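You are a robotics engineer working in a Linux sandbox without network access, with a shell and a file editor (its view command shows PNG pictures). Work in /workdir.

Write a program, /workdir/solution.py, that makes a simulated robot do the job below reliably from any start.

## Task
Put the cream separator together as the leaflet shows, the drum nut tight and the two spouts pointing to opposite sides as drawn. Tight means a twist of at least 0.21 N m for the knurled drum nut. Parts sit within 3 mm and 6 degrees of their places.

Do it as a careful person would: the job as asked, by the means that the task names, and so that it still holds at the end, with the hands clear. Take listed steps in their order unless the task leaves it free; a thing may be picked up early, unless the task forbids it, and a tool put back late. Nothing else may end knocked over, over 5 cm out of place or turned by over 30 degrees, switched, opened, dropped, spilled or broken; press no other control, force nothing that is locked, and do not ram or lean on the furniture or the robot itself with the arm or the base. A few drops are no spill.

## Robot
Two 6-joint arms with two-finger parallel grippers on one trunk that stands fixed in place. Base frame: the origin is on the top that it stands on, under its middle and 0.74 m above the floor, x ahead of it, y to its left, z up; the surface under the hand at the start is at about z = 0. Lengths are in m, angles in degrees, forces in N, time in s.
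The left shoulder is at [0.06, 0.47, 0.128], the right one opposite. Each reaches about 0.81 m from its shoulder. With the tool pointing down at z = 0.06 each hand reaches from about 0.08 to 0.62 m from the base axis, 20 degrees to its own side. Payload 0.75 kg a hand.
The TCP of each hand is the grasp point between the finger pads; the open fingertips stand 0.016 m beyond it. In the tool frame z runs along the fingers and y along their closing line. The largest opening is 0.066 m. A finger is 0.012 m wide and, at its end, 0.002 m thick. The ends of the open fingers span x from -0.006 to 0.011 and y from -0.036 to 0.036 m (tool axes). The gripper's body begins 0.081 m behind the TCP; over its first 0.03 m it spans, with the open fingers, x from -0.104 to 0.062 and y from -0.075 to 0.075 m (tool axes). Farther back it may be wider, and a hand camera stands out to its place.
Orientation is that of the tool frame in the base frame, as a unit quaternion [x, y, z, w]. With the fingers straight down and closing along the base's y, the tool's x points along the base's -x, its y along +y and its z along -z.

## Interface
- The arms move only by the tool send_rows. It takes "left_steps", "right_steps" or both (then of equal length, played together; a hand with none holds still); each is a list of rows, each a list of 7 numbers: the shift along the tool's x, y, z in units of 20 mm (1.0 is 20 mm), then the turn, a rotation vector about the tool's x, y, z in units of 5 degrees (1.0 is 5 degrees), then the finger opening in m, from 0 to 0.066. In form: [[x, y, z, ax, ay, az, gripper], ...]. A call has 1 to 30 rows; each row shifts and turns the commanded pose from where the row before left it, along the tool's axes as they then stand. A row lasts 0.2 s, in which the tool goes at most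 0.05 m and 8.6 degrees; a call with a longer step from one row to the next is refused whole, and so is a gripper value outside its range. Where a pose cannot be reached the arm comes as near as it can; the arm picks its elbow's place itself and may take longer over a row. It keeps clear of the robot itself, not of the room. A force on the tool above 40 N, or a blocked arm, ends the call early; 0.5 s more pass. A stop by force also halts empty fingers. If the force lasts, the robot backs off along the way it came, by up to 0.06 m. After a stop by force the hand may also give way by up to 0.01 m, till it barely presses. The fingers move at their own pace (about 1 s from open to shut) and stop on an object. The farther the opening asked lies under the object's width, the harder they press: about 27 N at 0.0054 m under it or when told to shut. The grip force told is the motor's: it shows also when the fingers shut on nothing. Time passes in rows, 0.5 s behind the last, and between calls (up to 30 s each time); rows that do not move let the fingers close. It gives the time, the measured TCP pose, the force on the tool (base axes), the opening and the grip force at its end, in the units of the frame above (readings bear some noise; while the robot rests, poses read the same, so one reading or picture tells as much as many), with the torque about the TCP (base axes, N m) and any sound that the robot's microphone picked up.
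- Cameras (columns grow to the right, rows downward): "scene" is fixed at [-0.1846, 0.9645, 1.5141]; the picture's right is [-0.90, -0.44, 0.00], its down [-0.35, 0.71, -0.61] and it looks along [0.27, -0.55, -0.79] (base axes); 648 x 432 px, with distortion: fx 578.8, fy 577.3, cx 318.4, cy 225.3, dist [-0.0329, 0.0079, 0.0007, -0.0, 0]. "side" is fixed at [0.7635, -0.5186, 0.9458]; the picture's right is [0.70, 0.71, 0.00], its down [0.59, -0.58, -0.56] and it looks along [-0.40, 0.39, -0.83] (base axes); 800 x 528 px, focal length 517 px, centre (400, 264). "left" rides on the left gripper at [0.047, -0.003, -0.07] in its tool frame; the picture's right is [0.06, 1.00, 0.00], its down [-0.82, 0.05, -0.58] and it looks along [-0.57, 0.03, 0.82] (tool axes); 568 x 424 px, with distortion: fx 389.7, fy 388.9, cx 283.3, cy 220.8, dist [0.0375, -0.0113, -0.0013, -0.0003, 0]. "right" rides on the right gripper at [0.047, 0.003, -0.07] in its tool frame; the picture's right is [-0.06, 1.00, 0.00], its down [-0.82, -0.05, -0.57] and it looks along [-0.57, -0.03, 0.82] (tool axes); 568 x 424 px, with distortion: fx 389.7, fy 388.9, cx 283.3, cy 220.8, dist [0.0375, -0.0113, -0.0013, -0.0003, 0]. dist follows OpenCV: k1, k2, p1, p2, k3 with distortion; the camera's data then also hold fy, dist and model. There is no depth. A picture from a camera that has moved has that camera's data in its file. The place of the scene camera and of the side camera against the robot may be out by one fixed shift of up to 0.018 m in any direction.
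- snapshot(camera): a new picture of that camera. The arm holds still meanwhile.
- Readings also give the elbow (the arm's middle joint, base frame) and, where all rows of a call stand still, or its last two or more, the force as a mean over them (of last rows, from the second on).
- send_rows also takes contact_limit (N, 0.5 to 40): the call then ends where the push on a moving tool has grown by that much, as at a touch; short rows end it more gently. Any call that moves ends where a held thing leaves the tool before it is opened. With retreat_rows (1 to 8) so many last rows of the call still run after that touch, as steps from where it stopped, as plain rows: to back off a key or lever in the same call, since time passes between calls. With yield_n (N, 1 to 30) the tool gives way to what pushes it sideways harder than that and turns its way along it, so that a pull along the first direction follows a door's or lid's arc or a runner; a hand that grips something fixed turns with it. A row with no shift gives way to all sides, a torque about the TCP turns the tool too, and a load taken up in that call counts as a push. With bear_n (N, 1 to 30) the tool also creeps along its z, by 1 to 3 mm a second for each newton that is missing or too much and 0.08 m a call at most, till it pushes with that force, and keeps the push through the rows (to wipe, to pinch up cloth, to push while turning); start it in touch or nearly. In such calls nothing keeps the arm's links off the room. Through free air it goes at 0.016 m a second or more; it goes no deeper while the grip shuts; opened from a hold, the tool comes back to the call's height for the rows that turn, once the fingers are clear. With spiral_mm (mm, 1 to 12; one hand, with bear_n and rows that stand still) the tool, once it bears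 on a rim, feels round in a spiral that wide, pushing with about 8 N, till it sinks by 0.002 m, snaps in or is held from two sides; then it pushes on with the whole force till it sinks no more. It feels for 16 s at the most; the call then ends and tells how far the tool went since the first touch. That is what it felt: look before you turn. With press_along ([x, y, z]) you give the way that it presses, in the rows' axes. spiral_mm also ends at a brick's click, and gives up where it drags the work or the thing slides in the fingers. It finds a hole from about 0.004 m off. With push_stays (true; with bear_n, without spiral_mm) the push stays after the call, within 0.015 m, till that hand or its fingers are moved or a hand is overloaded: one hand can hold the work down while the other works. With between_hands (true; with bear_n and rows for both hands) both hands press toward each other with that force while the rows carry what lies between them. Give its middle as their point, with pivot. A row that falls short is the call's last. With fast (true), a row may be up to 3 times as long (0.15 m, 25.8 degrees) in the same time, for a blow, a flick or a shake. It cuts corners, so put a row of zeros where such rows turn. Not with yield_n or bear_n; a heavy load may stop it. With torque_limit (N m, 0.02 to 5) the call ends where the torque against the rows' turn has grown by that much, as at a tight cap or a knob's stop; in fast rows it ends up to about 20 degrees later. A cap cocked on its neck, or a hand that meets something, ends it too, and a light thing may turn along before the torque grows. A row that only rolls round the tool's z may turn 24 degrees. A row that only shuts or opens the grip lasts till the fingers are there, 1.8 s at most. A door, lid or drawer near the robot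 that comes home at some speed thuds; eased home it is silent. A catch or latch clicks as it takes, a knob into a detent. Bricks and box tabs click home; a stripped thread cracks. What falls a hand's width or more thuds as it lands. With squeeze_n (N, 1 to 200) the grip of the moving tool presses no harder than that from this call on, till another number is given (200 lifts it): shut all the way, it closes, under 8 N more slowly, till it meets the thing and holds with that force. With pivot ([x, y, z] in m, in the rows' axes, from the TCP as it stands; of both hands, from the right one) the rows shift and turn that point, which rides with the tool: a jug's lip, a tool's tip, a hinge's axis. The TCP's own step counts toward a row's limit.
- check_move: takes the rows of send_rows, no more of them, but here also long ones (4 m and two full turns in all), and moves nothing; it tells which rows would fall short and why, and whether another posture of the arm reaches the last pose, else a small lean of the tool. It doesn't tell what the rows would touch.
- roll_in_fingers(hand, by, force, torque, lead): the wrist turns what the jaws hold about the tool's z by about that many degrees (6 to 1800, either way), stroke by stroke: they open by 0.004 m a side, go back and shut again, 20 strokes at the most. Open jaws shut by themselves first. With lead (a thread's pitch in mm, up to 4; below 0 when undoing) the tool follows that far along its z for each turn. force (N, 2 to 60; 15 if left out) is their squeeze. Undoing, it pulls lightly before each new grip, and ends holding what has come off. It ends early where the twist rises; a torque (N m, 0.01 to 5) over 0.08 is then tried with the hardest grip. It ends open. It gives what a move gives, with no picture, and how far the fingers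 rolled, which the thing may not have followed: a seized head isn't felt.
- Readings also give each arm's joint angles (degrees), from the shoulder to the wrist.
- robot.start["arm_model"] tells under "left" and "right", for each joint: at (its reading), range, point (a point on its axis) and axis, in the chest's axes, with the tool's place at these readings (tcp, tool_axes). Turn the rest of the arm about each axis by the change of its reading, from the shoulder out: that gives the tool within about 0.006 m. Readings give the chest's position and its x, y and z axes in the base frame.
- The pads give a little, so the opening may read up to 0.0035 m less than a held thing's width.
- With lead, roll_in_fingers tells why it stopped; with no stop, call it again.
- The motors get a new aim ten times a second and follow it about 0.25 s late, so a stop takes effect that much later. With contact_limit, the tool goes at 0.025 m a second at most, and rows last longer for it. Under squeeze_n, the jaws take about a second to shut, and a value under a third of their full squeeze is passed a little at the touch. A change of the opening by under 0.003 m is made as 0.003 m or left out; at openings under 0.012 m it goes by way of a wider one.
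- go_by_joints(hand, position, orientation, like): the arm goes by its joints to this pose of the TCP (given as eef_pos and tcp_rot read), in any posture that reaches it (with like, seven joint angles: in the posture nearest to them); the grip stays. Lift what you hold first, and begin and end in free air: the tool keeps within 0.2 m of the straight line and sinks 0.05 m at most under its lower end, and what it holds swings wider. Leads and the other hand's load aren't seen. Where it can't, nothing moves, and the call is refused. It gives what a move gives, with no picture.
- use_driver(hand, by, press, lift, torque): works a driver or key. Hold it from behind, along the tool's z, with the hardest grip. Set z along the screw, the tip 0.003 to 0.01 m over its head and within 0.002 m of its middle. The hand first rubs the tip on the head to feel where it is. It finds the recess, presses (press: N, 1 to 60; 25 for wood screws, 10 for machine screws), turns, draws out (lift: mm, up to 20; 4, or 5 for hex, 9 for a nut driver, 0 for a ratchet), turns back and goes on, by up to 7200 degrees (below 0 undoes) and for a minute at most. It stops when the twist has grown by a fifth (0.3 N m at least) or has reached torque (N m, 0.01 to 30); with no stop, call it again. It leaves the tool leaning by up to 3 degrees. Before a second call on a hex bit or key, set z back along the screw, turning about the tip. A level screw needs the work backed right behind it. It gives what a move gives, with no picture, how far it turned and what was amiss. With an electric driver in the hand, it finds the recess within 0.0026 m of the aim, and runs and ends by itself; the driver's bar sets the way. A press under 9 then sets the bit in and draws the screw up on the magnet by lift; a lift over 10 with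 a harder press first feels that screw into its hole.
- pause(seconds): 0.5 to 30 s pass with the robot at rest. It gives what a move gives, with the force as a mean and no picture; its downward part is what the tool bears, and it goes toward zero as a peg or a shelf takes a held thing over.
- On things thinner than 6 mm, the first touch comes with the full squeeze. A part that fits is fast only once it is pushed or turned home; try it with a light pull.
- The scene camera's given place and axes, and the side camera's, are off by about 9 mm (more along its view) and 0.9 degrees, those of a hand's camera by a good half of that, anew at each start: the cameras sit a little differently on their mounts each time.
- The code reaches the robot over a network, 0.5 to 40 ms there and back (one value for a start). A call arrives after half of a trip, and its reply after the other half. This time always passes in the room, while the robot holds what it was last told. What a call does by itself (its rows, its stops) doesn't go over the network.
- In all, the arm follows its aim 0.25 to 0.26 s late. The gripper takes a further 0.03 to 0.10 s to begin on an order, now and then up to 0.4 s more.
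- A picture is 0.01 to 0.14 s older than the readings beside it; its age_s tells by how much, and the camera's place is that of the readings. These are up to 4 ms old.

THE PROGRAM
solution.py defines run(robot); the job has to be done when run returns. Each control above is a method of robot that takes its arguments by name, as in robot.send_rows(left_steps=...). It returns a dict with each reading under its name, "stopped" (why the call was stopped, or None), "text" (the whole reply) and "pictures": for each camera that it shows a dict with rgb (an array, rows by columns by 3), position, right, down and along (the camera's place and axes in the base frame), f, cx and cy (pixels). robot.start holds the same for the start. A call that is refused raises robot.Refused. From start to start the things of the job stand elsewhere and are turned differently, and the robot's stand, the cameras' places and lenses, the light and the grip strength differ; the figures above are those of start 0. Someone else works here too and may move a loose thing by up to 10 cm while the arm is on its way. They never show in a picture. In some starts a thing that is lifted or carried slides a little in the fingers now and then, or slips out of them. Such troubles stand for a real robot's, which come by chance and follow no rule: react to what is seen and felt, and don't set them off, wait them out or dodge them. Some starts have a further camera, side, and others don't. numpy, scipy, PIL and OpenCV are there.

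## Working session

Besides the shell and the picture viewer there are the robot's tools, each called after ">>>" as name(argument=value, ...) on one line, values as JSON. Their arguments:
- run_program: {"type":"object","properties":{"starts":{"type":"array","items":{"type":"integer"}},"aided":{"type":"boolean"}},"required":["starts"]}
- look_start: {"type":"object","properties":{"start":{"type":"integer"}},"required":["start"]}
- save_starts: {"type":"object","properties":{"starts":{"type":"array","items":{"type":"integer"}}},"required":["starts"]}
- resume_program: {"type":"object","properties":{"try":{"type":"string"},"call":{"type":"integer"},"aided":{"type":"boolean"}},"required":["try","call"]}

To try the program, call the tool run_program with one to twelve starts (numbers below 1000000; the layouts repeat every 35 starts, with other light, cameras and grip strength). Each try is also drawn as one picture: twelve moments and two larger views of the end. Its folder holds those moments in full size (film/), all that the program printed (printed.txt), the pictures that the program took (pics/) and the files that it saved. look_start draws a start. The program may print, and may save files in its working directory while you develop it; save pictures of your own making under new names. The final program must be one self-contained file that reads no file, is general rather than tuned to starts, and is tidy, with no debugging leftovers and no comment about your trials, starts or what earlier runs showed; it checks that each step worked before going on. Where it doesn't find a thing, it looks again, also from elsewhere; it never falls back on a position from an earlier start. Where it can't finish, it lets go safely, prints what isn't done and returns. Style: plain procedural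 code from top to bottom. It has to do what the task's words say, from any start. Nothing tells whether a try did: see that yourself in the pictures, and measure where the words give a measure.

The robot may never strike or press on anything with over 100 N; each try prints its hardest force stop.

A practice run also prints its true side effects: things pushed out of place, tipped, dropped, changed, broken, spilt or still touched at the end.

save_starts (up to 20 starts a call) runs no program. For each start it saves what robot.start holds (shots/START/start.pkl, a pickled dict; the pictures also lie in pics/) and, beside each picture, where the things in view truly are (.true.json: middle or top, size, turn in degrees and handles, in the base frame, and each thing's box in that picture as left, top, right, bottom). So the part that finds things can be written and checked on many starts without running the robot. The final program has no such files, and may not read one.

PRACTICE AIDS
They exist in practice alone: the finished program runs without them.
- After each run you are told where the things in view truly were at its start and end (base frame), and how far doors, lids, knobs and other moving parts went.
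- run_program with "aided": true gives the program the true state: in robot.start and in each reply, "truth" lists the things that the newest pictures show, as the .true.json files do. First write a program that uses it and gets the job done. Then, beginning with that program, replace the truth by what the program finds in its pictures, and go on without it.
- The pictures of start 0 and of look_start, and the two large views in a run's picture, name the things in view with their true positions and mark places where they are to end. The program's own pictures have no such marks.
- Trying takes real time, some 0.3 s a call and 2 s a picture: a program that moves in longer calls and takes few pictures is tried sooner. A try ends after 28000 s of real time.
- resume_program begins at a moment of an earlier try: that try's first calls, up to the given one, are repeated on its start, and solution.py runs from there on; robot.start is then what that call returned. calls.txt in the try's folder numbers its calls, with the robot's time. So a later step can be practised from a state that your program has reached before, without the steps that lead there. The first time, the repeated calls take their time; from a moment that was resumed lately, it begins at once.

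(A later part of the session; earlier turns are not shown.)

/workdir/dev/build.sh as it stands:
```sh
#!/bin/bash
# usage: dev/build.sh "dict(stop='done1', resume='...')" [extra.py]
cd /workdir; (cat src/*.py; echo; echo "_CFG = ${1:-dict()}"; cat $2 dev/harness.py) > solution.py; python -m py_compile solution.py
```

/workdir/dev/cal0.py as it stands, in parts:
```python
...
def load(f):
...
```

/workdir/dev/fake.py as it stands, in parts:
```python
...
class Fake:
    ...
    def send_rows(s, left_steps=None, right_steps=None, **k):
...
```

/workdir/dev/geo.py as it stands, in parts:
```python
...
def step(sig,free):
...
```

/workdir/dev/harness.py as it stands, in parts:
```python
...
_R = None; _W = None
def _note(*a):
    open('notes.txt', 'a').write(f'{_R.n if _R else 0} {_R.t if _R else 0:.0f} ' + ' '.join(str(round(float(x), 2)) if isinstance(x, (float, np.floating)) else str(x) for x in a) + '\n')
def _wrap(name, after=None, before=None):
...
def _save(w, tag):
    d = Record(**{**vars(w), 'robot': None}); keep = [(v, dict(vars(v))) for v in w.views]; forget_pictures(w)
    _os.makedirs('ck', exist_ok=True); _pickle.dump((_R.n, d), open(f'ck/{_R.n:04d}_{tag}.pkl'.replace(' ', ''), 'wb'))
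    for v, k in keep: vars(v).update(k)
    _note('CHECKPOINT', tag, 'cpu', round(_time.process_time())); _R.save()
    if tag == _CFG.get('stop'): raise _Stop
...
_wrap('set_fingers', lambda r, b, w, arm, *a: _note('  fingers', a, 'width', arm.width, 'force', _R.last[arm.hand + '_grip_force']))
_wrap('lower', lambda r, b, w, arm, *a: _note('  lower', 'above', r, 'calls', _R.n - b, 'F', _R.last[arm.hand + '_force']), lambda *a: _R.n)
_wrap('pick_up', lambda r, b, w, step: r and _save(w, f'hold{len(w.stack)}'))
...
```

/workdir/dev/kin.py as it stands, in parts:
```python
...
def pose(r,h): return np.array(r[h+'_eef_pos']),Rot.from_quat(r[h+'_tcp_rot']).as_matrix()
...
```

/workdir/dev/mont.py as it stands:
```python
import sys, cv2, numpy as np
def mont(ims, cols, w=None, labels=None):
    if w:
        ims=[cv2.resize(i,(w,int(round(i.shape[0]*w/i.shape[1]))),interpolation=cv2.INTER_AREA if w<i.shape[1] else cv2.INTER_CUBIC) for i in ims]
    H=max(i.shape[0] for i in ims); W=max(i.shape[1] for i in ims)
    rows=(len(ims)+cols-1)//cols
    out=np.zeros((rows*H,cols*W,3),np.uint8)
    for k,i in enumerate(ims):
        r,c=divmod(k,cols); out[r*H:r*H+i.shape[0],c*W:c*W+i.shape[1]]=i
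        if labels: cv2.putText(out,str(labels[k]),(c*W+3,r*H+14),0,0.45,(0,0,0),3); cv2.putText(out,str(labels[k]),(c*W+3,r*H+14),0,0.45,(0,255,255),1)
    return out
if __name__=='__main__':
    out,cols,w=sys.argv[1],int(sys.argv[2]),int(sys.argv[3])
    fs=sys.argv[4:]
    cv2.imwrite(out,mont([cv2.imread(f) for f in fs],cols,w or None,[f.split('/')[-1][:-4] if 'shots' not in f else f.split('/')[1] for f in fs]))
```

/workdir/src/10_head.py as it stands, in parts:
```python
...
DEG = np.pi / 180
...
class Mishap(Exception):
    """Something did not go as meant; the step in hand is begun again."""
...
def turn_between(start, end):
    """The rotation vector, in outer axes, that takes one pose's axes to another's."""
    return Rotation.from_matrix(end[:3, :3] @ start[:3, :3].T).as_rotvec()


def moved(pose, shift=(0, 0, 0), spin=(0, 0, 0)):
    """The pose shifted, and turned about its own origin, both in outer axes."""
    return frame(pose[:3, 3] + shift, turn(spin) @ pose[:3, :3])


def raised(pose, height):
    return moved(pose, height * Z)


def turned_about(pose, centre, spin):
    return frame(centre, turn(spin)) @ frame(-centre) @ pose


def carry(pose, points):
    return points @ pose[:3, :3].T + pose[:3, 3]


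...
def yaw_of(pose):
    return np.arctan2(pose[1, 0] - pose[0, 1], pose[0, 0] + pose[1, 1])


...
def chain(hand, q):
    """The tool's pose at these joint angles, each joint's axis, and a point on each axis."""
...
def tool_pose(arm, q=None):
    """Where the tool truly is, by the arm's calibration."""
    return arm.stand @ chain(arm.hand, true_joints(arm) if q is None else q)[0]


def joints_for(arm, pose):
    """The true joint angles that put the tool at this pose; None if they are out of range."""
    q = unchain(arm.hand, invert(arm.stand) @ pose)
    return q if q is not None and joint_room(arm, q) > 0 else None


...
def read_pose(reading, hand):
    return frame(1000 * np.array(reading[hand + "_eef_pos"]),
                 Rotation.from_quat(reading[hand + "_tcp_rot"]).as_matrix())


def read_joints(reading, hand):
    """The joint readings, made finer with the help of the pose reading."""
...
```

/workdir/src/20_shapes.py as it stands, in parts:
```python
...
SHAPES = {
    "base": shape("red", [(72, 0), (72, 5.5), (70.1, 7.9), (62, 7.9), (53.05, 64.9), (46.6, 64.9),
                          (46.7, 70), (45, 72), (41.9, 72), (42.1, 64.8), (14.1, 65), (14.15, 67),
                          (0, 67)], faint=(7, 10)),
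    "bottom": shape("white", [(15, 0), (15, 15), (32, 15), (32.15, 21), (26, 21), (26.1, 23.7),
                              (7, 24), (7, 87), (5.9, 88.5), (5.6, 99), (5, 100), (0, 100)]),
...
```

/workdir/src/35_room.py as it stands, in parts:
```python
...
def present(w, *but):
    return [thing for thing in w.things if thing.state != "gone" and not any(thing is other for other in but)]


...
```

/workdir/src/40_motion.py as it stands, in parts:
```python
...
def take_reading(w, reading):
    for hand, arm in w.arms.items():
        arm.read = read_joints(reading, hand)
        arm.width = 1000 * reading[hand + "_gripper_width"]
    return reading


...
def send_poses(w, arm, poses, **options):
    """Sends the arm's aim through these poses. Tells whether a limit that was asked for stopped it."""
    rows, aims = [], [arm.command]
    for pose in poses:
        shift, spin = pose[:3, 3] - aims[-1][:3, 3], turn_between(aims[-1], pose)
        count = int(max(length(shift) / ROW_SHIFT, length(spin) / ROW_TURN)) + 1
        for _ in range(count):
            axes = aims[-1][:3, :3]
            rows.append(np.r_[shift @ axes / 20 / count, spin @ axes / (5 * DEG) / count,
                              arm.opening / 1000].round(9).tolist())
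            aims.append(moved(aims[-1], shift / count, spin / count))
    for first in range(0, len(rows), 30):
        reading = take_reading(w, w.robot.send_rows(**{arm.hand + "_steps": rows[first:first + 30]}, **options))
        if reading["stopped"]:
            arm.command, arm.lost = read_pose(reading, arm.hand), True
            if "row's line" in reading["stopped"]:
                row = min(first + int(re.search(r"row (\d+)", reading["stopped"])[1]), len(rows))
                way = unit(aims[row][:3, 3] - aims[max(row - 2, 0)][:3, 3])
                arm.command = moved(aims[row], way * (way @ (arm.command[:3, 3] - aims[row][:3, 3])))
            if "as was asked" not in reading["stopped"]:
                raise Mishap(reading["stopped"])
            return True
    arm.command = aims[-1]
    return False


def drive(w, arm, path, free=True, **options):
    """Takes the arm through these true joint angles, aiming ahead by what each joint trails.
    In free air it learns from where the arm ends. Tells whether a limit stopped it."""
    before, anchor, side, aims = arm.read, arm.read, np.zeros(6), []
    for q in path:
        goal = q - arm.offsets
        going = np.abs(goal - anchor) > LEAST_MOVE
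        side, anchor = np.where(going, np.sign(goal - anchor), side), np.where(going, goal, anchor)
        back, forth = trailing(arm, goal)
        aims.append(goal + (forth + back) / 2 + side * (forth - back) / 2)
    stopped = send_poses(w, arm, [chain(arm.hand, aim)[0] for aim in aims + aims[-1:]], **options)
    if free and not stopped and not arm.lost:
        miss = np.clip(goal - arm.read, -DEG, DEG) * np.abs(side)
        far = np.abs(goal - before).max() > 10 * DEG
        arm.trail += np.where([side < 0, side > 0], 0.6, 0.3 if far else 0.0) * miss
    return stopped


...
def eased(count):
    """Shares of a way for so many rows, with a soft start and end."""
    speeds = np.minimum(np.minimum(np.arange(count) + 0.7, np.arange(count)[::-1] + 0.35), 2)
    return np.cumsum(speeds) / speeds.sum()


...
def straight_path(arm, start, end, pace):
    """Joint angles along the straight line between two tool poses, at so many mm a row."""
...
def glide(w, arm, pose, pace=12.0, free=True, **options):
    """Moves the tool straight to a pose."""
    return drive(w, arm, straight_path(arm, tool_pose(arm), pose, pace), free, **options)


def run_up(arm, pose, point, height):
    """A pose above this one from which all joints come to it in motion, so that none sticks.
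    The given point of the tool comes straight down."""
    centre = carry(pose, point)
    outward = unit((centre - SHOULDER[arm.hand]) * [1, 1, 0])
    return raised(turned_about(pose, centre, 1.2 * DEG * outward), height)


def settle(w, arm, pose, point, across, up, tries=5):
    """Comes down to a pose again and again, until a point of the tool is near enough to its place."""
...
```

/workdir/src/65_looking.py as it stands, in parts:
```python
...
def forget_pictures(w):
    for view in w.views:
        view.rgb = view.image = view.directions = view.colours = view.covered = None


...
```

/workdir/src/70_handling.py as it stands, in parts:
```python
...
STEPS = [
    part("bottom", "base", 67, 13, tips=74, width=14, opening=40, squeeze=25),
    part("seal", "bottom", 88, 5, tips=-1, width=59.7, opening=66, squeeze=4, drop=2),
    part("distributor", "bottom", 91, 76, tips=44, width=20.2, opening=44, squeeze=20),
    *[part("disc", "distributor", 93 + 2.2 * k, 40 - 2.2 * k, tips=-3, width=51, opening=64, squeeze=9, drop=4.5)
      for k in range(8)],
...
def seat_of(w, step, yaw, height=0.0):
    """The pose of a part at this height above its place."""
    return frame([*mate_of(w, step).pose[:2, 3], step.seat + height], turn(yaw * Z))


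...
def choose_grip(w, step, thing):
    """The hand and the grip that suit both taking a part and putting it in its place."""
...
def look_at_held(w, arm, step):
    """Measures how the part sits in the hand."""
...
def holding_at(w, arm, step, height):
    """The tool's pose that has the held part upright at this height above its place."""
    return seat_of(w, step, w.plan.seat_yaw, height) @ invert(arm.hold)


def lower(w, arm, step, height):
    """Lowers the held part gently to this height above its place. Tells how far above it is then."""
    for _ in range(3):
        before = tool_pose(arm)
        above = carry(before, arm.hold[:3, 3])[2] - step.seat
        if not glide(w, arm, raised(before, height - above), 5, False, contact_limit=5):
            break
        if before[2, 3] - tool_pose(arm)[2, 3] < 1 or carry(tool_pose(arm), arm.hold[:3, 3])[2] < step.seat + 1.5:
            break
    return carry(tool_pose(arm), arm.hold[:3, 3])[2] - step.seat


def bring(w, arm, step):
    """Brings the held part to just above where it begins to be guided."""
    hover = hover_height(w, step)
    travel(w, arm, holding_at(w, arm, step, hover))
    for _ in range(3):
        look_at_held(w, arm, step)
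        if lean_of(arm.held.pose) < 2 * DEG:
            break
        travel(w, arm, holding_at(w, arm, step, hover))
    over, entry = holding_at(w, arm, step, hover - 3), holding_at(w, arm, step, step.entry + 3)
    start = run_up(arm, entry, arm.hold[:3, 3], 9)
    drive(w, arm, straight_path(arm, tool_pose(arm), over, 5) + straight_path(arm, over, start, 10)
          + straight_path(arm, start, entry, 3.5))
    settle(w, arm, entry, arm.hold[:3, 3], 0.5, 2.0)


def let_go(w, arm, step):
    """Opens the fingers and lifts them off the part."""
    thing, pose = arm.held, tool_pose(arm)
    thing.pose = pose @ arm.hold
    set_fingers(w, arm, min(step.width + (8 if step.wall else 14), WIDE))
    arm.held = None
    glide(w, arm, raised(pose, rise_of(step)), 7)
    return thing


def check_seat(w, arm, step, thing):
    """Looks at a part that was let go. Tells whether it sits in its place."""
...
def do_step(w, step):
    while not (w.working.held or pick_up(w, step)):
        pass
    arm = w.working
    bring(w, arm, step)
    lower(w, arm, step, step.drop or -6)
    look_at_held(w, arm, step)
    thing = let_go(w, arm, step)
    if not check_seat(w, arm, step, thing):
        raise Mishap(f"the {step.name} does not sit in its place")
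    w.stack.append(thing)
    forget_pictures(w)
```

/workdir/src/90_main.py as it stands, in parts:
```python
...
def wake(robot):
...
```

View /workdir/dev/v/m.png

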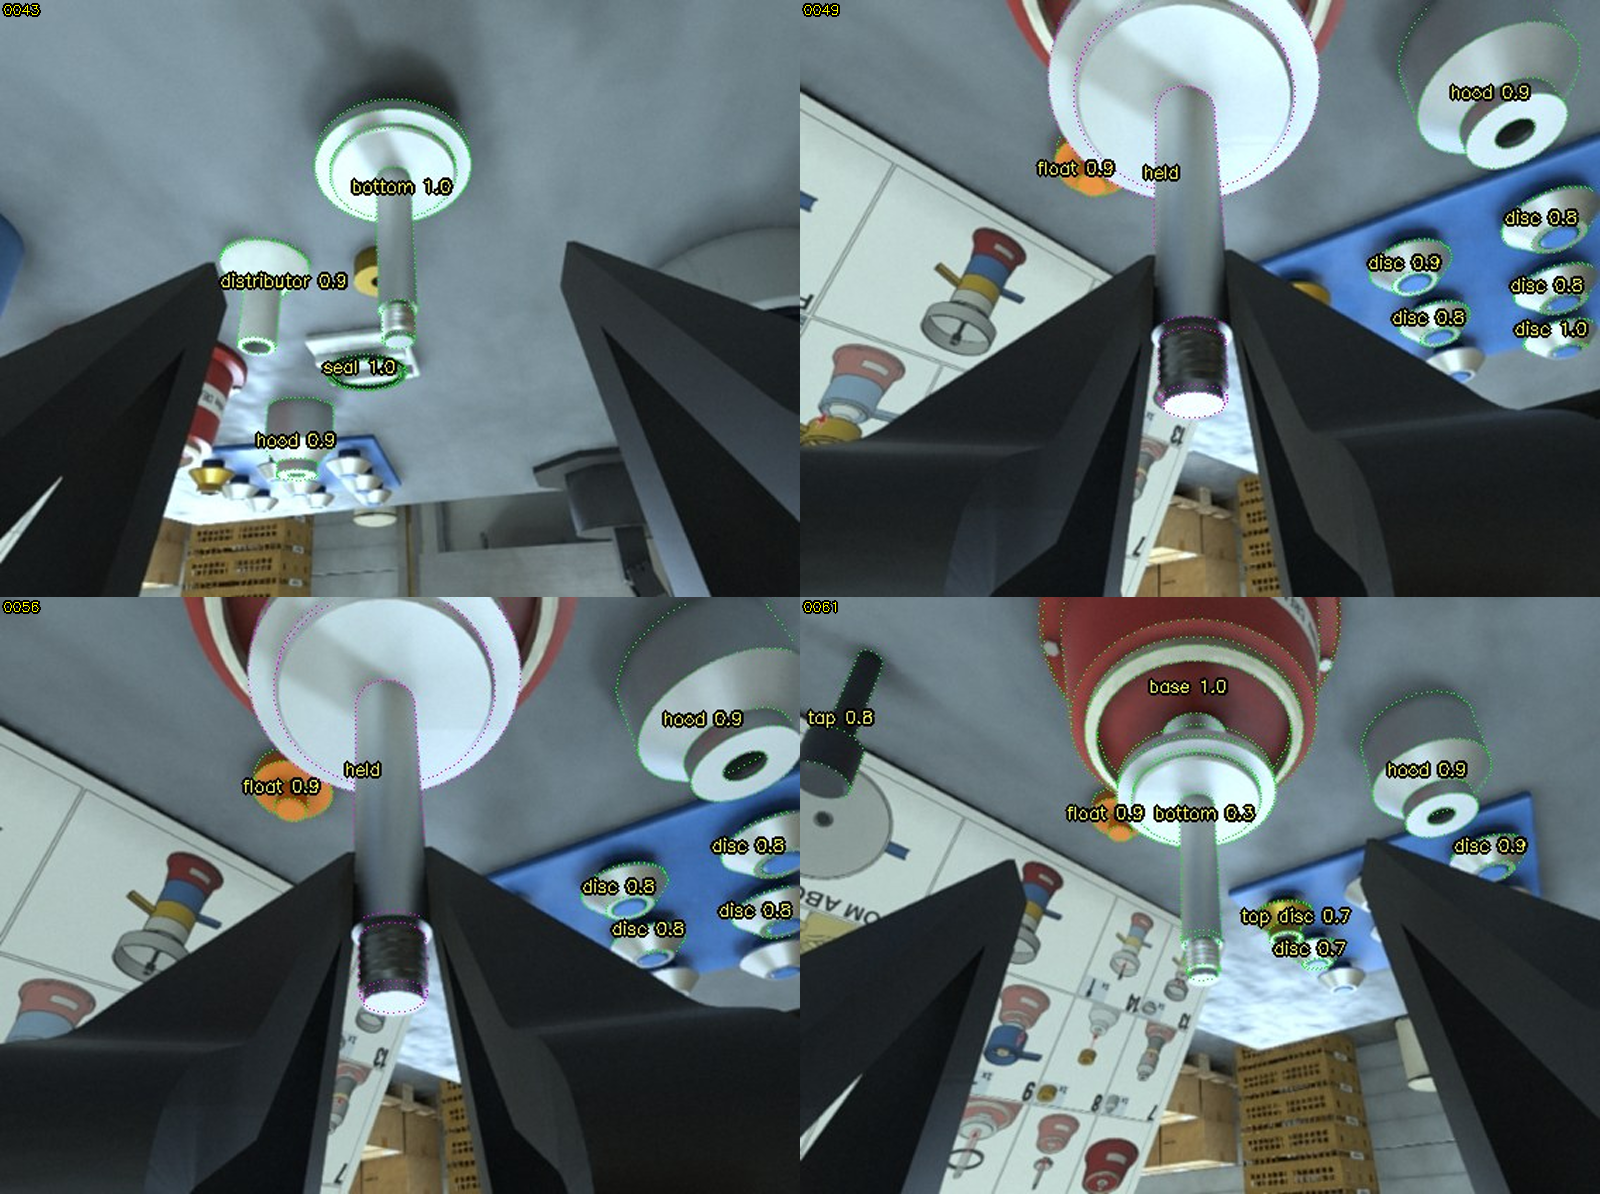

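View /workdir/start0/pics/000_side.png

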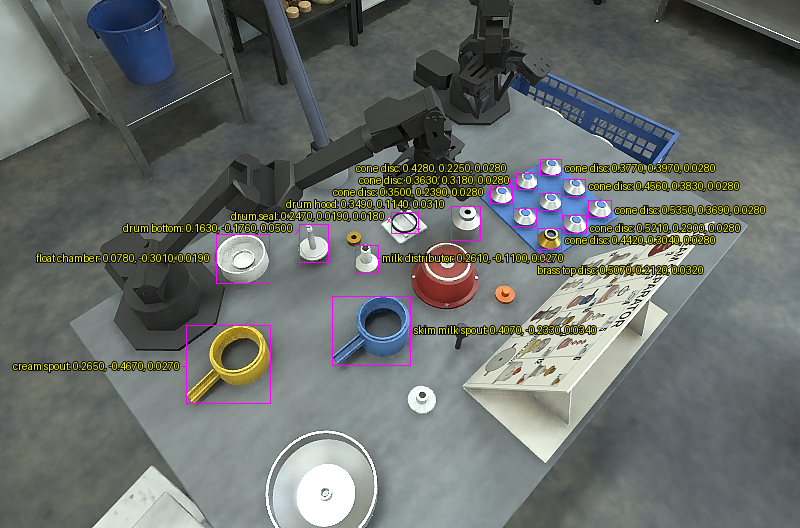

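```bash
cd /workdir; python - <<'E'
import cv2
a=cv2.imread('runs/012_start0/vw/0041.png'); b=cv2.imread('runs/012_start0/vw/0049.png'); c=cv2.imread('runs/012_start0/ov/0049.jpg')
import numpy as np
A=cv2.resize(a[40:240,180:380],None,fx=4,fy=4,interpolation=cv2.INTER_CUBIC)
B=cv2.resize(c[0:200,170:370],None,fx=4,fy=4,interpolation=cv2.INTER_CUBIC)
cv2.imwrite('dev/v/a.png',np.hstack([A,B]))
E
cat dev/logs.py | head -60; cat runs/012_start0/printed.txt | tail -5; python - <<'E'
import pickle
L=pickle.load(open('/workdir/runs/012_start0/log.pkl','rb'))
print(L[54]['r']['text']); print(L[54]['r'].keys())
E
```

```text
import sys; sys.path.insert(0,'/workdir'); sys.path.insert(0,'/workdir/dev')
import glob,pickle
exec(''.join(open(f).read() for f in sorted(glob.glob('/workdir/src/*.py'))))
np.set_printoptions(precision=2,suppress=True,linewidth=220)
def trace(f):
    L=pickle.load(open(f+'/log.pkl','rb')); cmd={}; out=[]
    for l in L:
        a=l['args']
        if l['r'] is None: continue
        if l['name']=='go_by_joints':
            h=a['hand']; cmd[h]=frame(np.array(a['position'])*1000,Rotation.from_quat(a['orientation']).as_matrix()); out.append(dict(n=l['n'],h=h,aims=[unchain(h,cmd[h])],q=read_joints(l['r'],h),r=l['r'],args=a))
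        if l['name']=='send_rows':
            for h in HANDS:
                if h+'_steps' in a:
                    aims=[]
                    for r in a[h+'_steps']:
                        cmd[h]=cmd.get(h,read_pose(L[0]['r'],h))@frame(np.array(r[:3])*20,turn(np.array(r[3:6])*5*DEG)); aims.append(unchain(h,cmd[h]))
                    out.append(dict(n=l['n'],h=h,aims=aims,q=read_joints(l['r'],h),r=l['r'],args=a))
    return out
import json,os,time
from mont import mont
def picture(f):
    j=json.load(open(f[:-4]+'.json')); j['rgb']=cv2.imread(f)[:,:,::-1].copy(); return j
def draw(view,fits=(),scale=1,mask=True):
    im=cv2.resize(view.rgb[:,:,::-1],None,fx=scale,fy=scale,interpolation=cv2.INTER_CUBIC)
    if mask:
        cs,_=cv2.findContours(view.covered,cv2.RETR_LIST,cv2.CHAIN_APPROX_NONE); cv2.polylines(im,[(c*scale).astype(np.int32) for c in cs],True,(255,0,255))
    for f in fits:
        px,label=f[0],f[1]; col=f[2] if len(f)>2 else (0,255,0)
        for p in px:
            u=((p+.5)*scale).astype(int)
            if 0<=u[0]<im.shape[1] and 0<=u[1]<im.shape[0]: im[u[1],u[0]]=col
        if len(px) and label: u=tuple((px.mean(0)*scale).astype(int).tolist()); cv2.putText(im,label,(u[0]-30,u[1]),0,.45,(0,0,0),3); cv2.putText(im,label,(u[0]-30,u[1]),0,.45,(0,255,255),1)
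    return im
  File "solution.py", line 1404, in next_thing
    raise Mishap(f"the {step.name} is out of reach" if known() else f"the {step.name} is not found")
<run_path>.Mishap: the seal is out of reach

calls 61 t 111.5 cpu 22 steps 1
t: 105.0
left_eef_pos: [0.3148, 0.4631, 0.2587]
left_tcp_rot: [0.021, 0.999, -0.044, 0.0]
left_force: [2.7, 0.1, 3.8]
left_moment: [-0.04, 0.17, 0.0]
left_gripper_width: 0.066
left_grip_force: 0.0
left_joint angles: [-2.4, -19.3, 0.0, 104.2, 5.1, 95.5, -4.4]
left_elbow: [0.0172, 0.4679, 0.431]
right_eef_pos: [0.4082, -0.0149, 0.1708]
right_tcp_rot: [-0.454, 0.869, 0.068, 0.187]
right_force: [-3.7, -4.3, -3.7]
right_moment: [0.29, -0.15, 0.0]
right_gripper_width: 0.013
right_grip_force: 26.9
right_joint angles: [53.4, 28.6, 0.0, 62.9, -2.5, 65.8, -1.3]
right_elbow: [0.1771, -0.3129, 0.3629]
right joints allow a turn about the tool's z of: [170.0, -170.0]
chest position: [0.0001, -0.0, 0.128]
chest axes: [[1.0, 0.0, 0.0], [0.0, 1.0, 0.0], [0.0, 0.0, 1.0]]
stopped in row 3 (right hand): the force on the tool changed by as much as was asked; the commanded pose now lies on the row's line, as far along as the tool got
dict_keys(['stopped', 'text', 't', 'left_eef_pos', 'left_tcp_rot', 'left_force', 'left_moment', 'left_gripper_width', 'left_grip_force', 'left_joint angles', 'left_elbow', 'right_eef_pos', 'right_tcp_rot', 'right_force', 'right_moment', 'right_gripper_width', 'right_grip_force', 'right_joint angles', 'right_elbow', "right joints allow a turn about the tool's z of", 'chest position', 'chest axes', 'stopped in row 3 (right hand)', 'pictures'])
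```

View /workdir/dev/v/a.png

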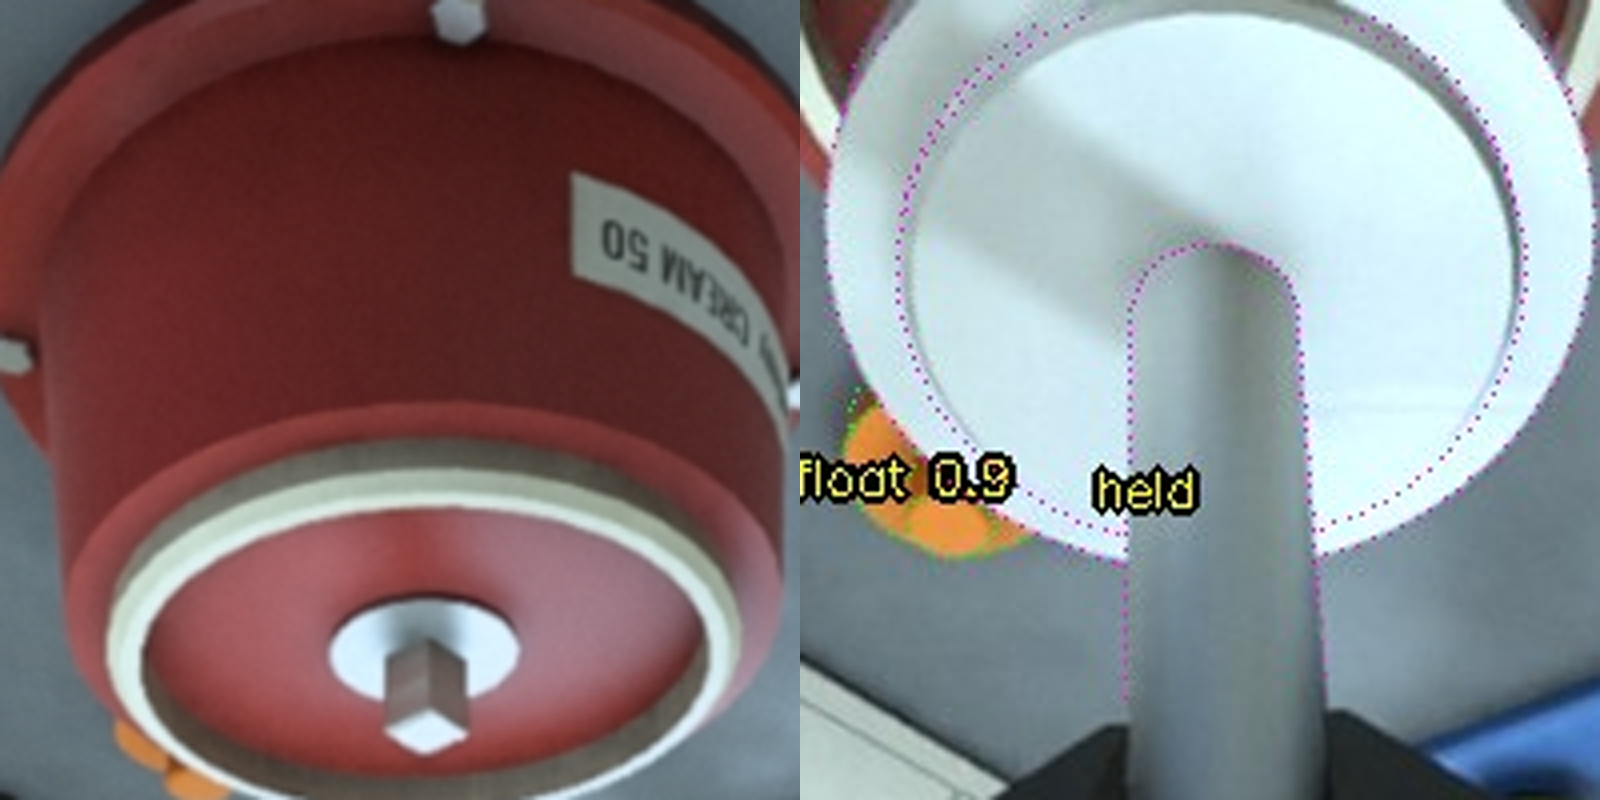

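```bash
cd /workdir; python - <<'E'
import re
def sub(f,a,b):
    s=open(f).read(); assert s.count(a)==1,(f,a,s.count(a)); open(f,'w').write(s.replace(a,b))
sub('src/20_shapes.py','(26, 21), (26.1, 23.7),','(26, 21), (25, 24),')
sub('src/40_motion.py','''            return True
    arm.command = aims[-1]
    return False
''','''            return True
    arm.command = aims[-1]
    if "bear_n" in options:
        way = aims[-1][:3, :3] @ options["press_along"]
        arm.command = moved(aims[-1], way * (way @ (read_pose(reading, arm.hand) - aims[-1])[:3, 3]))
        arm.lost = True
    return False
''')
sub('src/70_handling.py','''def let_go(''','''def height_above(arm, step):
    """How far the held part is above its place."""
    return carry(tool_pose(arm), arm.hold[:3, 3])[2] - step.seat


def pressing(arm, force):
    """The options of a call that pushes straight down."""
    return dict(bear_n=force, press_along=(-tool_pose(arm)[2, :3]).tolist())


def swing(w, arm, start, centre, angle, pace, sink=0.0, **options):
    """Turns the tool from this pose about an upright axis, by pace a row, and lets it sink."""
    path = [joints_for(arm, raised(turned_about(start, centre, share * angle * Z), -share * sink))
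            for share in eased(int(abs(angle) / pace + 2.2))]
    if any(q is None for q in path):
        raise Mishap("a turn is out of reach")
    return drive(w, arm, path, False, **options)


def let_go(''')
E
cat > dev/e1.py <<'E'
def _state(arm, step, tag):
    p = tool_pose(arm) @ arm.hold
    _note('  state', tag, (p - seat_of(_W, step, 0))[:3, 3], 'yaw', yaw_of(p) / DEG, 'lean', p[:2, 2] / DEG, 'F', _R.last[arm.hand + '_force'], 'M', _R.last[arm.hand + '_moment'], 'w', arm.width)
def experiment(robot):
    w = wake(robot); arm = w.working; step = STEPS[0]
    bring(w, arm, step); lower(w, arm, step, -6); _state(arm, step, 'touch')
    yaw0 = w.plan.seat_yaw
    for k in range(7):
        start = holding_at(w, arm, step, height_above(arm, step))
        stop = swing(w, arm, start, w.base.pose[:3, 3], 14 * DEG, 3 * DEG, torque_limit=0.15, **pressing(arm, 3))
        w.plan.seat_yaw = yaw_of(tool_pose(arm) @ arm.hold) if stop else w.plan.seat_yaw + 14 * DEG
        _state(arm, step, f'turn{k} {stop}')
        if height_above(arm, step) < 10: break
    lower(w, arm, step, -6); _state(arm, step, 'down')
    look_at_held(w, arm, step)
    thing = let_go(w, arm, step)
    check_seat(w, arm, step, thing)
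    w.stack.append(thing); forget_pictures(w); _save(w, 'done1')
    while len(w.stack) < 6:
        do_step(w, STEPS[len(w.stack)])
E
dev/build.sh "dict(resume='/workdir/runs/012_start0/ck/0047_hold0.pkl')" dev/e1.py
```

```text
(no output)
```

>>> resume_program(try="012_start0", call=47)

```text
start 0: the program ran to its end; ended at 116 s after 12 calls; force stops 0; side effects: wj drum is still touched; picture: runs/013_start0/film.png
truly, at the start (base frame, m): drum bottom middle [0.163, -0.176, 0.05], turned 3.0 degrees; drum seal middle [0.247, 0.019, 0.018], turned -97.0 degrees; milk distributor middle [0.261, -0.11, 0.027], turned -168.0 degrees; cone disc middle [0.377, 0.397, 0.028], turned -100.0 degrees; cone disc middle [0.363, 0.318, 0.028], turned -100.0 degrees; cone disc middle [0.35, 0.239, 0.028], turned -100.0 degrees; cone disc middle [0.456, 0.383, 0.028], turned -100.0 degrees; cone disc middle [0.442, 0.304, 0.028], turned -100.0 degrees; cone disc middle [0.428, 0.225, 0.028], turned -100.0 degrees; cone disc middle [0.535, 0.369, 0.028], turned -100.0 degrees; cone disc middle [0.521, 0.29, 0.028], turned -100.0 degrees; brass top disc middle [0.507, 0.212, 0.032], turned -100.0 degrees; drum hood middle [0.349, 0.114, 0.031], turned 168.0 degrees; skim milk spout middle [0.407, -0.233, 0.034], turned -95.0 degrees; cream spout middle [0.265, -0.467, 0.027], turned -88.0 degrees; float chamber middle [0.078, -0.301, 0.019], turned 57.0 degrees
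truly, at the end (base frame, m): drum bottom middle [0.411, -0.018, 0.131], turned 47.0 degrees; drum seal middle [0.247, 0.019, 0.018], turned -97.0 degrees; milk distributor middle [0.261, -0.11, 0.027], turned -168.0 degrees; cone disc middle [0.377, 0.397, 0.028], turned -100.0 degrees; cone disc middle [0.363, 0.318, 0.028], turned -100.0 degrees; cone disc middle [0.35, 0.239, 0.028], turned -100.0 degrees; cone disc middle [0.456, 0.383, 0.028], turned -100.0 degrees; cone disc middle [0.442, 0.304, 0.028], turned -100.0 degrees; cone disc middle [0.428, 0.225, 0.028], turned -100.0 degrees; cone disc middle [0.535, 0.369, 0.028], turned -100.0 degrees; cone disc middle [0.521, 0.29, 0.028], turned -100.0 degrees; brass top disc middle [0.507, 0.212, 0.032], turned -100.0 degrees; drum hood middle [0.349, 0.114, 0.031], turned 168.0 degrees; skim milk spout middle [0.407, -0.233, 0.034], turned -95.0 degrees; cream spout middle [0.265, -0.467, 0.027], turned -88.0 degrees; float chamber middle [0.078, -0.301, 0.019], turned 57.0 degrees
Traceback (most recent call last):
  File "solution.py", line 1700, in run
    try: globals().get('experiment', _run)(robot)
         ~~~~~~~~~~~~~~~~~~~~~~~~~~~~~~~~~^^^^^^^
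  File "solution.py", line 1593, in experiment
    stop = swing(w, arm, start, w.base.pose[:3, 3], 14 * DEG, 3 * DEG, torque_limit=0.15, **pressing(arm, 3))
  File "solution.py", line 1520, in swing
    raise Mishap("a turn is out of reach")
<run_path>.Mishap: a turn is out of reach

calls 59 t 116.4 cpu 1 steps 0
```

```bash
cd /workdir; cut -c1-260 runs/013_start0/notes.txt; tail -15 runs/013_start0/calls.txt
```

```text
49 95   view 49 right play [-0.02  0.01 -0.   -0.02 -0.    0.01] float:0.95 hood:0.91 disc:0.84 disc:0.80 disc:0.76 disc:0.80 disc:0.94 missed []
49 95   held q 0.74 share 0.76 change [ 0.93  0.74 -1.54] [-0.08  0.13  0.03] rel seat [-0.05 -1.61 37.06] lean [-0.07  0.05] w 13.0
52 102   settle 2 first [-0.83  0.34 -0.48] end [ 0.23 -0.09  1.26] [-0.12  0.07  0.04]
53 103   reply send_rows stopped in row 3 (right hand): the force on the tool changed by as much as was asked; the commanded pose now lies on the row's line, as far along as the tool got
54 105   reply send_rows stopped in row 3 (right hand): the force on the tool changed by as much as was asked; the commanded pose now lies on the row's line, as far along as the tool got
54 105   lower above 13.32 calls 2 F [4.4, 5.5, 5.5]
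54 105   state touch [ 2.08  1.46 13.32] yaw -22.83 lean [-0.59 -0.49] F [4.4, 5.5, 5.5] M [-0.29, 0.13, -0.02] w 13.0
55 107   state turn0 False [ 3.    2.83 13.73] yaw -9.19 lean [-0.94 -1.37] F [3.3, 3.7, 4.2] M [-0.27, 0.22, 0.0] w 13.0
56 109   state turn1 False [ 3.53  3.12 14.07] yaw 4.74 lean [-1.33 -1.86] F [1.4, 2.2, 6.7] M [-0.25, 0.19, 0.01] w 13.0
57 111   state turn2 False [ 3.45  4.14 13.82] yaw 18.71 lean [-1.26 -2.16] F [1.2, 3.1, 7.5] M [-0.26, 0.19, 0.04] w 13.0
58 113   state turn3 False [ 3.43  5.09 14.11] yaw 32.45 lean [-1.61 -2.84] F [-4.0, -5.4, 9.0] M [-0.24, 0.28, 0.01] w 13.1
59 116   state turn4 False [ 3.03  6.42 14.27] yaw 46.8 lean [-1.83 -3.22] F [-9.0, -8.2, 4.2] M [0.15, -0.06, -0.1] w 13.1
59 116 MISHAP a turn is out of reach
59 116 Traceback (most recent call last):
  File "solution.py", line 1700, in run
    try: globals().get('experiment', _run)(robot)
         ~~~~~~~~~~~~~~~~~~~~~~~~~~~~~~~~~^^^^^^^
  File "solution.py", line 1593, in experiment
    stop = swing(w, arm, start, w.base.pose[:3, 3], 14 * DEG, 3 * DEG, torque_limit=0.15, **pressing(arm, 3))
  File "solution.py", line 1520, in swing
    raise Mishap("a turn is out of reach")
<run_path>.Mishap: a turn is out of reach

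59 116 CHECKPOINT end cpu 1
45 88.8 s send_rows
46 89.9 s send_rows
47 91.8 s send_rows
48 94.9 s send_rows
49 94.9 s snapshot
50 97.9 s send_rows
51 100.0 s send_rows
52 101.9 s send_rows
53 103.1 s send_rows
54 104.8 s send_rows
55 106.7 s send_rows
56 108.6 s send_rows
57 110.6 s send_rows
58 112.9 s send_rows
59 116.4 s send_rows
```

```bash
cd /workdir; python - <<'E'
import json,glob,collections
for k in range(35):
    seen={}
    for f in glob.glob(f'shots/{k}/**/*.true.json',recursive=True):
        j=json.load(open(f))
        for t in (j if isinstance(j,list) else j.get('things',j)):
            seen[t['name']]=t
    if k==0: print(seen.keys()); print(seen['drum bottom'])
    print(k,{n.split()[-1]:round(t.get('turn',t.get('turn_deg',0)) or 0) for n,t in seen.items() if n in('drum bottom','drum hood','milk distributor','drum seal','float chamber')})
E
```

```text
dict_keys(['drum bottom', 'drum seal', 'milk distributor', 'cone disc', 'brass top disc', 'drum hood', 'skim milk spout', 'cream spout', 'float chamber'])
{'name': 'drum bottom', 'centre': [0.163, -0.176, 0.05], 'size': [0.064, 0.064, 0.1], 'yaw': 3.0, 'tilt': 0, 'foot_top_z': [0.0, 0.1]}
0 {'bottom': 0, 'seal': 0, 'distributor': 0, 'hood': 0, 'chamber': 0}
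1 {'bottom': 0, 'seal': 0, 'distributor': 0, 'hood': 0, 'chamber': 0}
2 {'bottom': 0, 'seal': 0, 'distributor': 0, 'hood': 0, 'chamber': 0}
3 {'bottom': 0, 'seal': 0, 'distributor': 0, 'hood': 0, 'chamber': 0}
4 {'bottom': 0, 'seal': 0, 'distributor': 0, 'hood': 0, 'chamber': 0}
5 {'bottom': 0, 'seal': 0, 'distributor': 0, 'hood': 0, 'chamber': 0}
6 {'bottom': 0, 'seal': 0, 'distributor': 0, 'hood': 0, 'chamber': 0}
7 {'bottom': 0, 'seal': 0, 'distributor': 0, 'hood': 0, 'chamber': 0}
8 {'bottom': 0, 'seal': 0, 'distributor': 0, 'hood': 0, 'chamber': 0}
9 {'bottom': 0, 'seal': 0, 'distributor': 0, 'hood': 0, 'chamber': 0}
10 {'bottom': 0, 'seal': 0, 'distributor': 0, 'hood': 0, 'chamber': 0}
11 {'bottom': 0, 'seal': 0, 'distributor': 0, 'hood': 0, 'chamber': 0}
12 {'bottom': 0, 'seal': 0, 'distributor': 0, 'hood': 0, 'chamber': 0}
13 {'bottom': 0, 'seal': 0, 'distributor': 0, 'hood': 0, 'chamber': 0}
14 {'bottom': 0, 'seal': 0, 'distributor': 0, 'hood': 0, 'chamber': 0}
15 {'bottom': 0, 'seal': 0, 'distributor': 0, 'hood': 0, 'chamber': 0}
16 {'bottom': 0, 'seal': 0, 'distributor': 0, 'hood': 0, 'chamber': 0}
17 {'bottom': 0, 'seal': 0, 'distributor': 0, 'hood': 0, 'chamber': 0}
18 {'bottom': 0, 'seal': 0, 'distributor': 0, 'hood': 0, 'chamber': 0}
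19 {'bottom': 0, 'seal': 0, 'distributor': 0, 'hood': 0, 'chamber': 0}
20 {'bottom': 0, 'seal': 0, 'distributor': 0, 'hood': 0, 'chamber': 0}
21 {'bottom': 0, 'seal': 0, 'distributor': 0, 'hood': 0, 'chamber': 0}
22 {'bottom': 0, 'seal': 0, 'distributor': 0, 'hood': 0, 'chamber': 0}
23 {'bottom': 0, 'seal': 0, 'distributor': 0, 'hood': 0, 'chamber': 0}
24 {'bottom': 0, 'seal': 0, 'distributor': 0, 'hood': 0, 'chamber': 0}
25 {'bottom': 0, 'seal': 0, 'distributor': 0, 'hood': 0, 'chamber': 0}
26 {'bottom': 0, 'seal': 0, 'distributor': 0, 'hood': 0, 'chamber': 0}
27 {'bottom': 0, 'seal': 0, 'distributor': 0, 'hood': 0, 'chamber': 0}
28 {'bottom': 0, 'seal': 0, 'distributor': 0, 'hood': 0, 'chamber': 0}
29 {'bottom': 0, 'seal': 0, 'distributor': 0, 'hood': 0, 'chamber': 0}
30 {'bottom': 0, 'seal': 0, 'distributor': 0, 'hood': 0, 'chamber': 0}
31 {'bottom': 0, 'seal': 0, 'distributor': 0, 'hood': 0, 'chamber': 0}
32 {'bottom': 0, 'seal': 0, 'distributor': 0, 'hood': 0, 'chamber': 0}
33 {'bottom': 0, 'seal': 0, 'distributor': 0, 'hood': 0, 'chamber': 0}
34 {'bottom': 0, 'seal': 0, 'distributor': 0, 'hood': 0, 'chamber': 0}
```

```bash
cd /workdir; python - <<'E'
import json,glob,collections
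out=[]
for k in range(35):
    seen={}
    for f in glob.glob(f'shots/{k}/**/*.true.json',recursive=True):
        j=json.load(open(f))
        for t in (j if isinstance(j,list) else j.get('things',j)):
            seen[t['name']]=t
    out.append(round(seen['drum bottom']['yaw']) if 'drum bottom' in seen else None)
print(out); print(sorted((y+45)%90-45 for y in out if y is not None))
E
cat dev/leaf.py | head -40; ls runs/00[4-9]*/pics | head -40
```

```text
[3, -179, -6, -123, 146, -135, 131, 35, 54, -4, -19, -93, 98, -118, -164, -99, -82, 132, 12, -151, 67, -84, 55, -105, 178, 48, -101, 40, 148, 169, -97, -29, -9, -140, -162]
[-45, -42, -36, -35, -34, -33, -32, -29, -28, -23, -19, -15, -11, -11, -9, -9, -7, -6, -4, -3, -2, 1, 3, 6, 8, 8, 12, 16, 18, 29, 35, 40, 40, 41, 42]
import sys; sys.path.insert(0,'dev')
from cal0 import *
from mont import mont
G,OBJ,PROF=pickle.load(open('dev/geo.pkl','rb')); S=load('runs/006_start0/log.pkl')
def rect(i,o,u,v,n=(600,420)):
    a,b=np.meshgrid(np.arange(n[0]),np.arange(n[1])[::-1]); P=(np.array(o)+a[...,None]*np.array(u)+b[...,None]*np.array(v))/1000
    d=(P-G[i]['C'])@G[i]['Q']; uv=proj(S[i]['pic'],d).astype(np.float32); uv[d[...,2]<.05]=-9; return cv2.remap(S[i]['pic']['rgb'][:,:,::-1],uv,None,cv2.INTER_LINEAR)
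I=[1,22,21,27,30,37]
if len(sys.argv)==1: ims=[rect(i,[450,300,2],[0,-1,0],[1,0,0],(600,300)) for i in I]
else:
    x0,yaw,lean=map(float,sys.argv[1:]); R=rz(rad(yaw)); ims=[rect(i,np.array([x0,0,2])+R@[0,300,0]-20*R@[np.sin(rad(lean)),0,np.cos(rad(lean))],R@[0,-1,0],R@[np.sin(rad(lean)),0,np.cos(rad(lean))],(600,360)) for i in I]
cv2.imwrite('dev/v/b.png',mont(ims,3,None,I))
runs/004_start0/pics:
000_left.json
000_left.png
000_right.json
000_right.png
000_scene.json
000_scene.png
000_side.json
000_side.png
003_right.json
003_right.png

runs/005_start0/pics:
000_left.json
000_left.png
000_right.json
000_right.png
000_scene.json
000_scene.png
000_side.json
000_side.png
002_right.json
002_right.png
004_right.json
004_right.png
006_right.json
006_right.png
008_right.json
008_right.png
011_right.json
011_right.png
014_left.json
014_left.png
017_left.json
017_left.png
019_left.json
019_left.png
021_left.json
021_left.png
022_side.json
```

```bash
cd /workdir; cat > /tmp/a.py <<'E'
import sys; sys.path.insert(0,'/workdir/dev')
from logs import *
for run,lo in (('012_start0',50),('013_start0',50)):
    L=pickle.load(open(f'/workdir/runs/{run}/log.pkl','rb'))
    for l in L:
        if l['n']>=lo and l['name']!='snapshot':
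            r=l['r']; p=read_pose(r,'right'); a=l['args']
            rows=np.array(a.get('right_steps',np.zeros((1,7))))
            print(l['n'],l['name'][:6],len(rows),'sum',(p[:3,:3]@rows[:,:3].sum(0)*20).round(1),'pos',p[:3,3],'q',read_joints(r,'right')/DEG,'F',r['right_force'],(r['stopped'] or '')[:16], a.get('position'))
E
python /tmp/a.py
```

```text
50 send_r 10 sum [ -2.4   2.1 -25.3] pos [408.  -13.5 171.5] q [53.38 28.99 62.04 -2.19 66.53 -1.3 ] F [4.0, 4.8, 8.2]  None
51 send_r 8 sum [-1.5 -2.3 23.9] pos [407.1 -15.9 174.1] q [53.38 28.59 62.13 -2.4  67.12 -1.4 ] F [6.7, 7.7, 0.0]  None
52 send_r 7 sum [  1.2   2.  -21.7] pos [407.4 -14.6 175.9] q [53.3  28.89 61.28 -1.99 67.65 -1.37] F [0.8, 1.0, 2.7]  None
53 send_r 7 sum [-1.2 -1.8 19.3] pos [407.6 -14.7 173. ] q [53.35 28.75 62.14 -2.22 66.75 -1.3 ] F [7.6, 9.4, 1.6]  None
54 send_r 7 sum [  1.7   0.3 -42.1] pos [408.2 -14.9 170.8] q [53.37 28.57 62.94 -2.49 65.81 -1.27] F [-3.7, -4.3, -3.7] stopped in row 3 None
55 send_r 7 sum [  0.3  -0.4 -12. ] pos [408.2 -14.9 170.8] q [53.37 28.57 62.94 -2.49 65.8  -1.29] F [3.0, 3.9, 3.7] stopped in row 1 None
57 send_r 1 sum [0. 0. 0.] pos [408.2 -14.9 170.3] q [53.35 28.53 63.12 -2.43 65.61 -1.31] F [4.0, 5.0, 2.5]  None
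58 send_r 7 sum [ 2.2  0.8 42.4] pos [407.8 -14.9 219.3] q [53.34 29.04 52.92 -2.16 75.14 -1.66] F [-6.7, -9.5, -4.1]  None
59 go_by_ 1 sum [0. 0. 0.] pos [408.7 -13.7 205.3] q [53.33 29.06 55.56 -2.16 72.54 -1.68] F [2.7, 3.4, 3.0]  [0.40945916129720106, -0.014287762735981346, 0.21329622643780555]
60 send_r 5 sum [-55.  -69.8  18.3] pos [356.8 -82.1 211.4] q [53.47  8.48 86.16 -2.52 59.91 -1.51] F [5.3, 7.0, 2.7]  None
50 send_r 10 sum [ -3.    2.1 -25.6] pos [406.9 -14.3 173. ] q [53.41 28.89 61.84 -2.17 67.12 -1.25] F [1.1, 1.8, 1.3]  None
51 send_r 8 sum [-1.  -2.5 22.7] pos [406.7 -14.9 174. ] q [53.3  28.47 62.42 -1.89 66.61 -1.49] F [7.6, 9.2, 2.3]  None
52 send_r 7 sum [  1.4   1.1 -21.8] pos [407.7 -14.8 174.8] q [53.34 28.83 61.64 -2.23 67.27 -1.49] F [1.2, 0.6, 2.0]  None
53 send_r 7 sum [  0.6  -0.8 -22.8] pos [408.3 -14.4 170.9] q [53.37 28.66 62.77 -2.42 65.85 -1.4 ] F [5.7, 7.1, 4.9] stopped in row 3 None
54 send_r 7 sum [  0.3   0.2 -13.6] pos [408.4 -14.1 170.9] q [53.37 28.4  63.32 -2.41 65.13 -1.41] F [4.4, 5.5, 5.5] stopped in row 3 None
55 send_r 7 sum [ 1.2 -0.2 11.8] pos [409.2 -14.6 170.4] q [ 51.25  28.37  63.53   4.01  64.91 -18.68] F [3.3, 3.7, 4.2]  None
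56 send_r 7 sum [-0.5 -0.5 11.8] pos [409.6 -15.6 169.8] q [ 49.36  29.52  61.67   9.58  67.47 -35.58] F [1.4, 2.2, 6.7]  None
57 send_r 7 sum [-0.7 -0.3 11.9] pos [410.2 -15.2 168.6] q [ 47.76  32.33  57.    14.1   72.84 -51.09] F [1.2, 3.1, 7.5]  None
58 send_r 7 sum [-1.  -0.2 12.2] pos [410.  -15.3 168. ] q [ 46.61  35.45  51.63  17.23  78.74 -65.19] F [-4.0, -5.4, 9.0]  None
59 send_r 7 sum [-1.3 -0.1 12.5] pos [409.6 -14.2 167.5] q [ 46.01  40.46  42.62  19.04  87.13 -78.08] F [-9.0, -8.2, 4.2]  None
```

```bash
cd /workdir; python - <<'E'
import re
def sub(f,a,b):
    s=open(f).read(); assert s.count(a)==1,(f,a,s.count(a)); open(f,'w').write(s.replace(a,b))
s=open('src/40_motion.py').read()
a=s.index('    for first in range(0, len(rows), 30):'); b=s.index('def drive(')
s=s[:a]+'''    for first in range(0, len(rows), 30):
        before = chain(arm.hand, arm.read)[0]
        reading = take_reading(w, w.robot.send_rows(**{arm.hand + "_steps": rows[first:first + 30]}, **options))
        if reading["stopped"] or "bear_n" in options:
            now = chain(arm.hand, arm.read)[0]
            arm.command = moved(aims[first], now[:3, 3] - before[:3, 3], turn_between(before, now))
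            arm.lost = True
            if reading["stopped"] and "as was asked" not in reading["stopped"]:
                arm.command = now
                raise Mishap(reading["stopped"])
            return True
    arm.command = aims[-1]
    return False


'''+s[b:]
open('src/40_motion.py','w').write(s)
s=open('src/70_handling.py').read()
a=s.index('def lower('); b=s.index('def bring(')
s=s[:a]+'''def lower(w, arm, step, start, end):
    """Lowers the held part between two heights above its place. Tells how far above it is then."""
    path = straight_path(arm, holding_at(w, arm, step, start), holding_at(w, arm, step, end), 4)
    drive(w, arm, path, False, **({"contact_limit": 18} if start - end > 12 else {}))
    return height_above(arm, step)


'''+s[b:]
s=s.replace('''    lower(w, arm, step, step.drop or -6)
''','''    if lower(w, arm, step, step.entry + 3, max(step.entry - 4.5, step.drop)) > max(step.entry - 2, step.drop + 2):
        raise Mishap("stuck")
    if step.entry - 4.5 > step.drop:
        lower(w, arm, step, step.entry - 4.5, step.drop or -1.5)
''')
open('src/70_handling.py','w').write(s)
sub('dev/harness.py',"""_wrap('lower', lambda r, b, w, arm, *a: _note('  lower', 'above', r, 'calls', _R.n - b, 'F', _R.last[arm.hand + '_force']), lambda *a: _R.n)""",
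"""def _state(arm, step, tag):
    p = tool_pose(arm) @ arm.hold
    _note('  state', tag, (p - seat_of(_W, step, 0))[:3, 3], 'yaw', yaw_of(p) / DEG, 'lean', p[:2, 2] / DEG, 'F', _R.last[arm.hand + '_force'], 'M', _R.last[arm.hand + '_moment'], 'w', arm.width)
_wrap('lower', lambda r, b, w, arm, step, *a: _state(arm, step, f'lower {np.round(a, 1)}'))""")
E
cat > dev/e1.py <<'E'
def experiment(robot):
    w = wake(robot); arm = w.working; step = STEPS[0]
    bring(w, arm, step)
    for yaw in (-20, -15, -11, -7, 18, 13, 9, 5, 0):
        w.plan.seat_yaw = (yaw - 3) * DEG
        entry = holding_at(w, arm, step, step.entry + 3)
        settle(w, arm, entry, arm.hold[:3, 3], 0.5, 2.0)
        start = run_up(arm, entry, arm.hold[:3, 3], 9)
        if abs(yaw_of(tool_pose(arm) @ arm.hold) - w.plan.seat_yaw) > 1.5 * DEG:
            drive(w, arm, straight_path(arm, tool_pose(arm), start, 12) + straight_path(arm, start, entry, 3.5))
            settle(w, arm, entry, arm.hold[:3, 3], 0.5, 2.0)
        h = lower(w, arm, step, step.entry + 3, step.entry - 4.5)
        _note('PECK', yaw, h)
        if yaw: glide(w, arm, holding_at(w, arm, step, step.entry + 8), 5, False)
    lower(w, arm, step, step.entry - 4.5, -1.5)
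    look_at_held(w, arm, step)
    thing = let_go(w, arm, step)
    check_seat(w, arm, step, thing)
    w.stack.append(thing); forget_pictures(w); _save(w, 'done1')
    while len(w.stack) < 6:
        do_step(w, STEPS[len(w.stack)])
E
dev/build.sh "dict(resume='/workdir/runs/012_start0/ck/0047_hold0.pkl')" dev/e1.py
cat > /tmp/b.py <<'E'
import sys; sys.path.insert(0,'/workdir/dev')
from logs import *
n,w=pickle.load(open('/workdir/runs/012_start0/ck/0061_done1.pkl','rb'))
for t in w.things + w.fixtures: t.shape = SHAPES[t.name]
w.stack[0].pose[2,3]=67
for step in STEPS[1:3]:
    th=[t for t in present(w) if t.name==step.name][0]
    p=choose_grip(w,step,th); print(step.name, p and (p.arm.hand,p.tilt/DEG,p.pick_yaw/DEG,p.place_yaw/DEG,p.cost))
E
python /tmp/b.py
```

```text
seal ('right', np.float64(21.0), np.float64(82.93558219473363), np.float64(52.18159770194191), np.float64(4.439969599952945))
distributor ('right', np.float64(28.0), np.float64(75.0), np.float64(52.18159770194191), np.float64(5.274020788579737))
```

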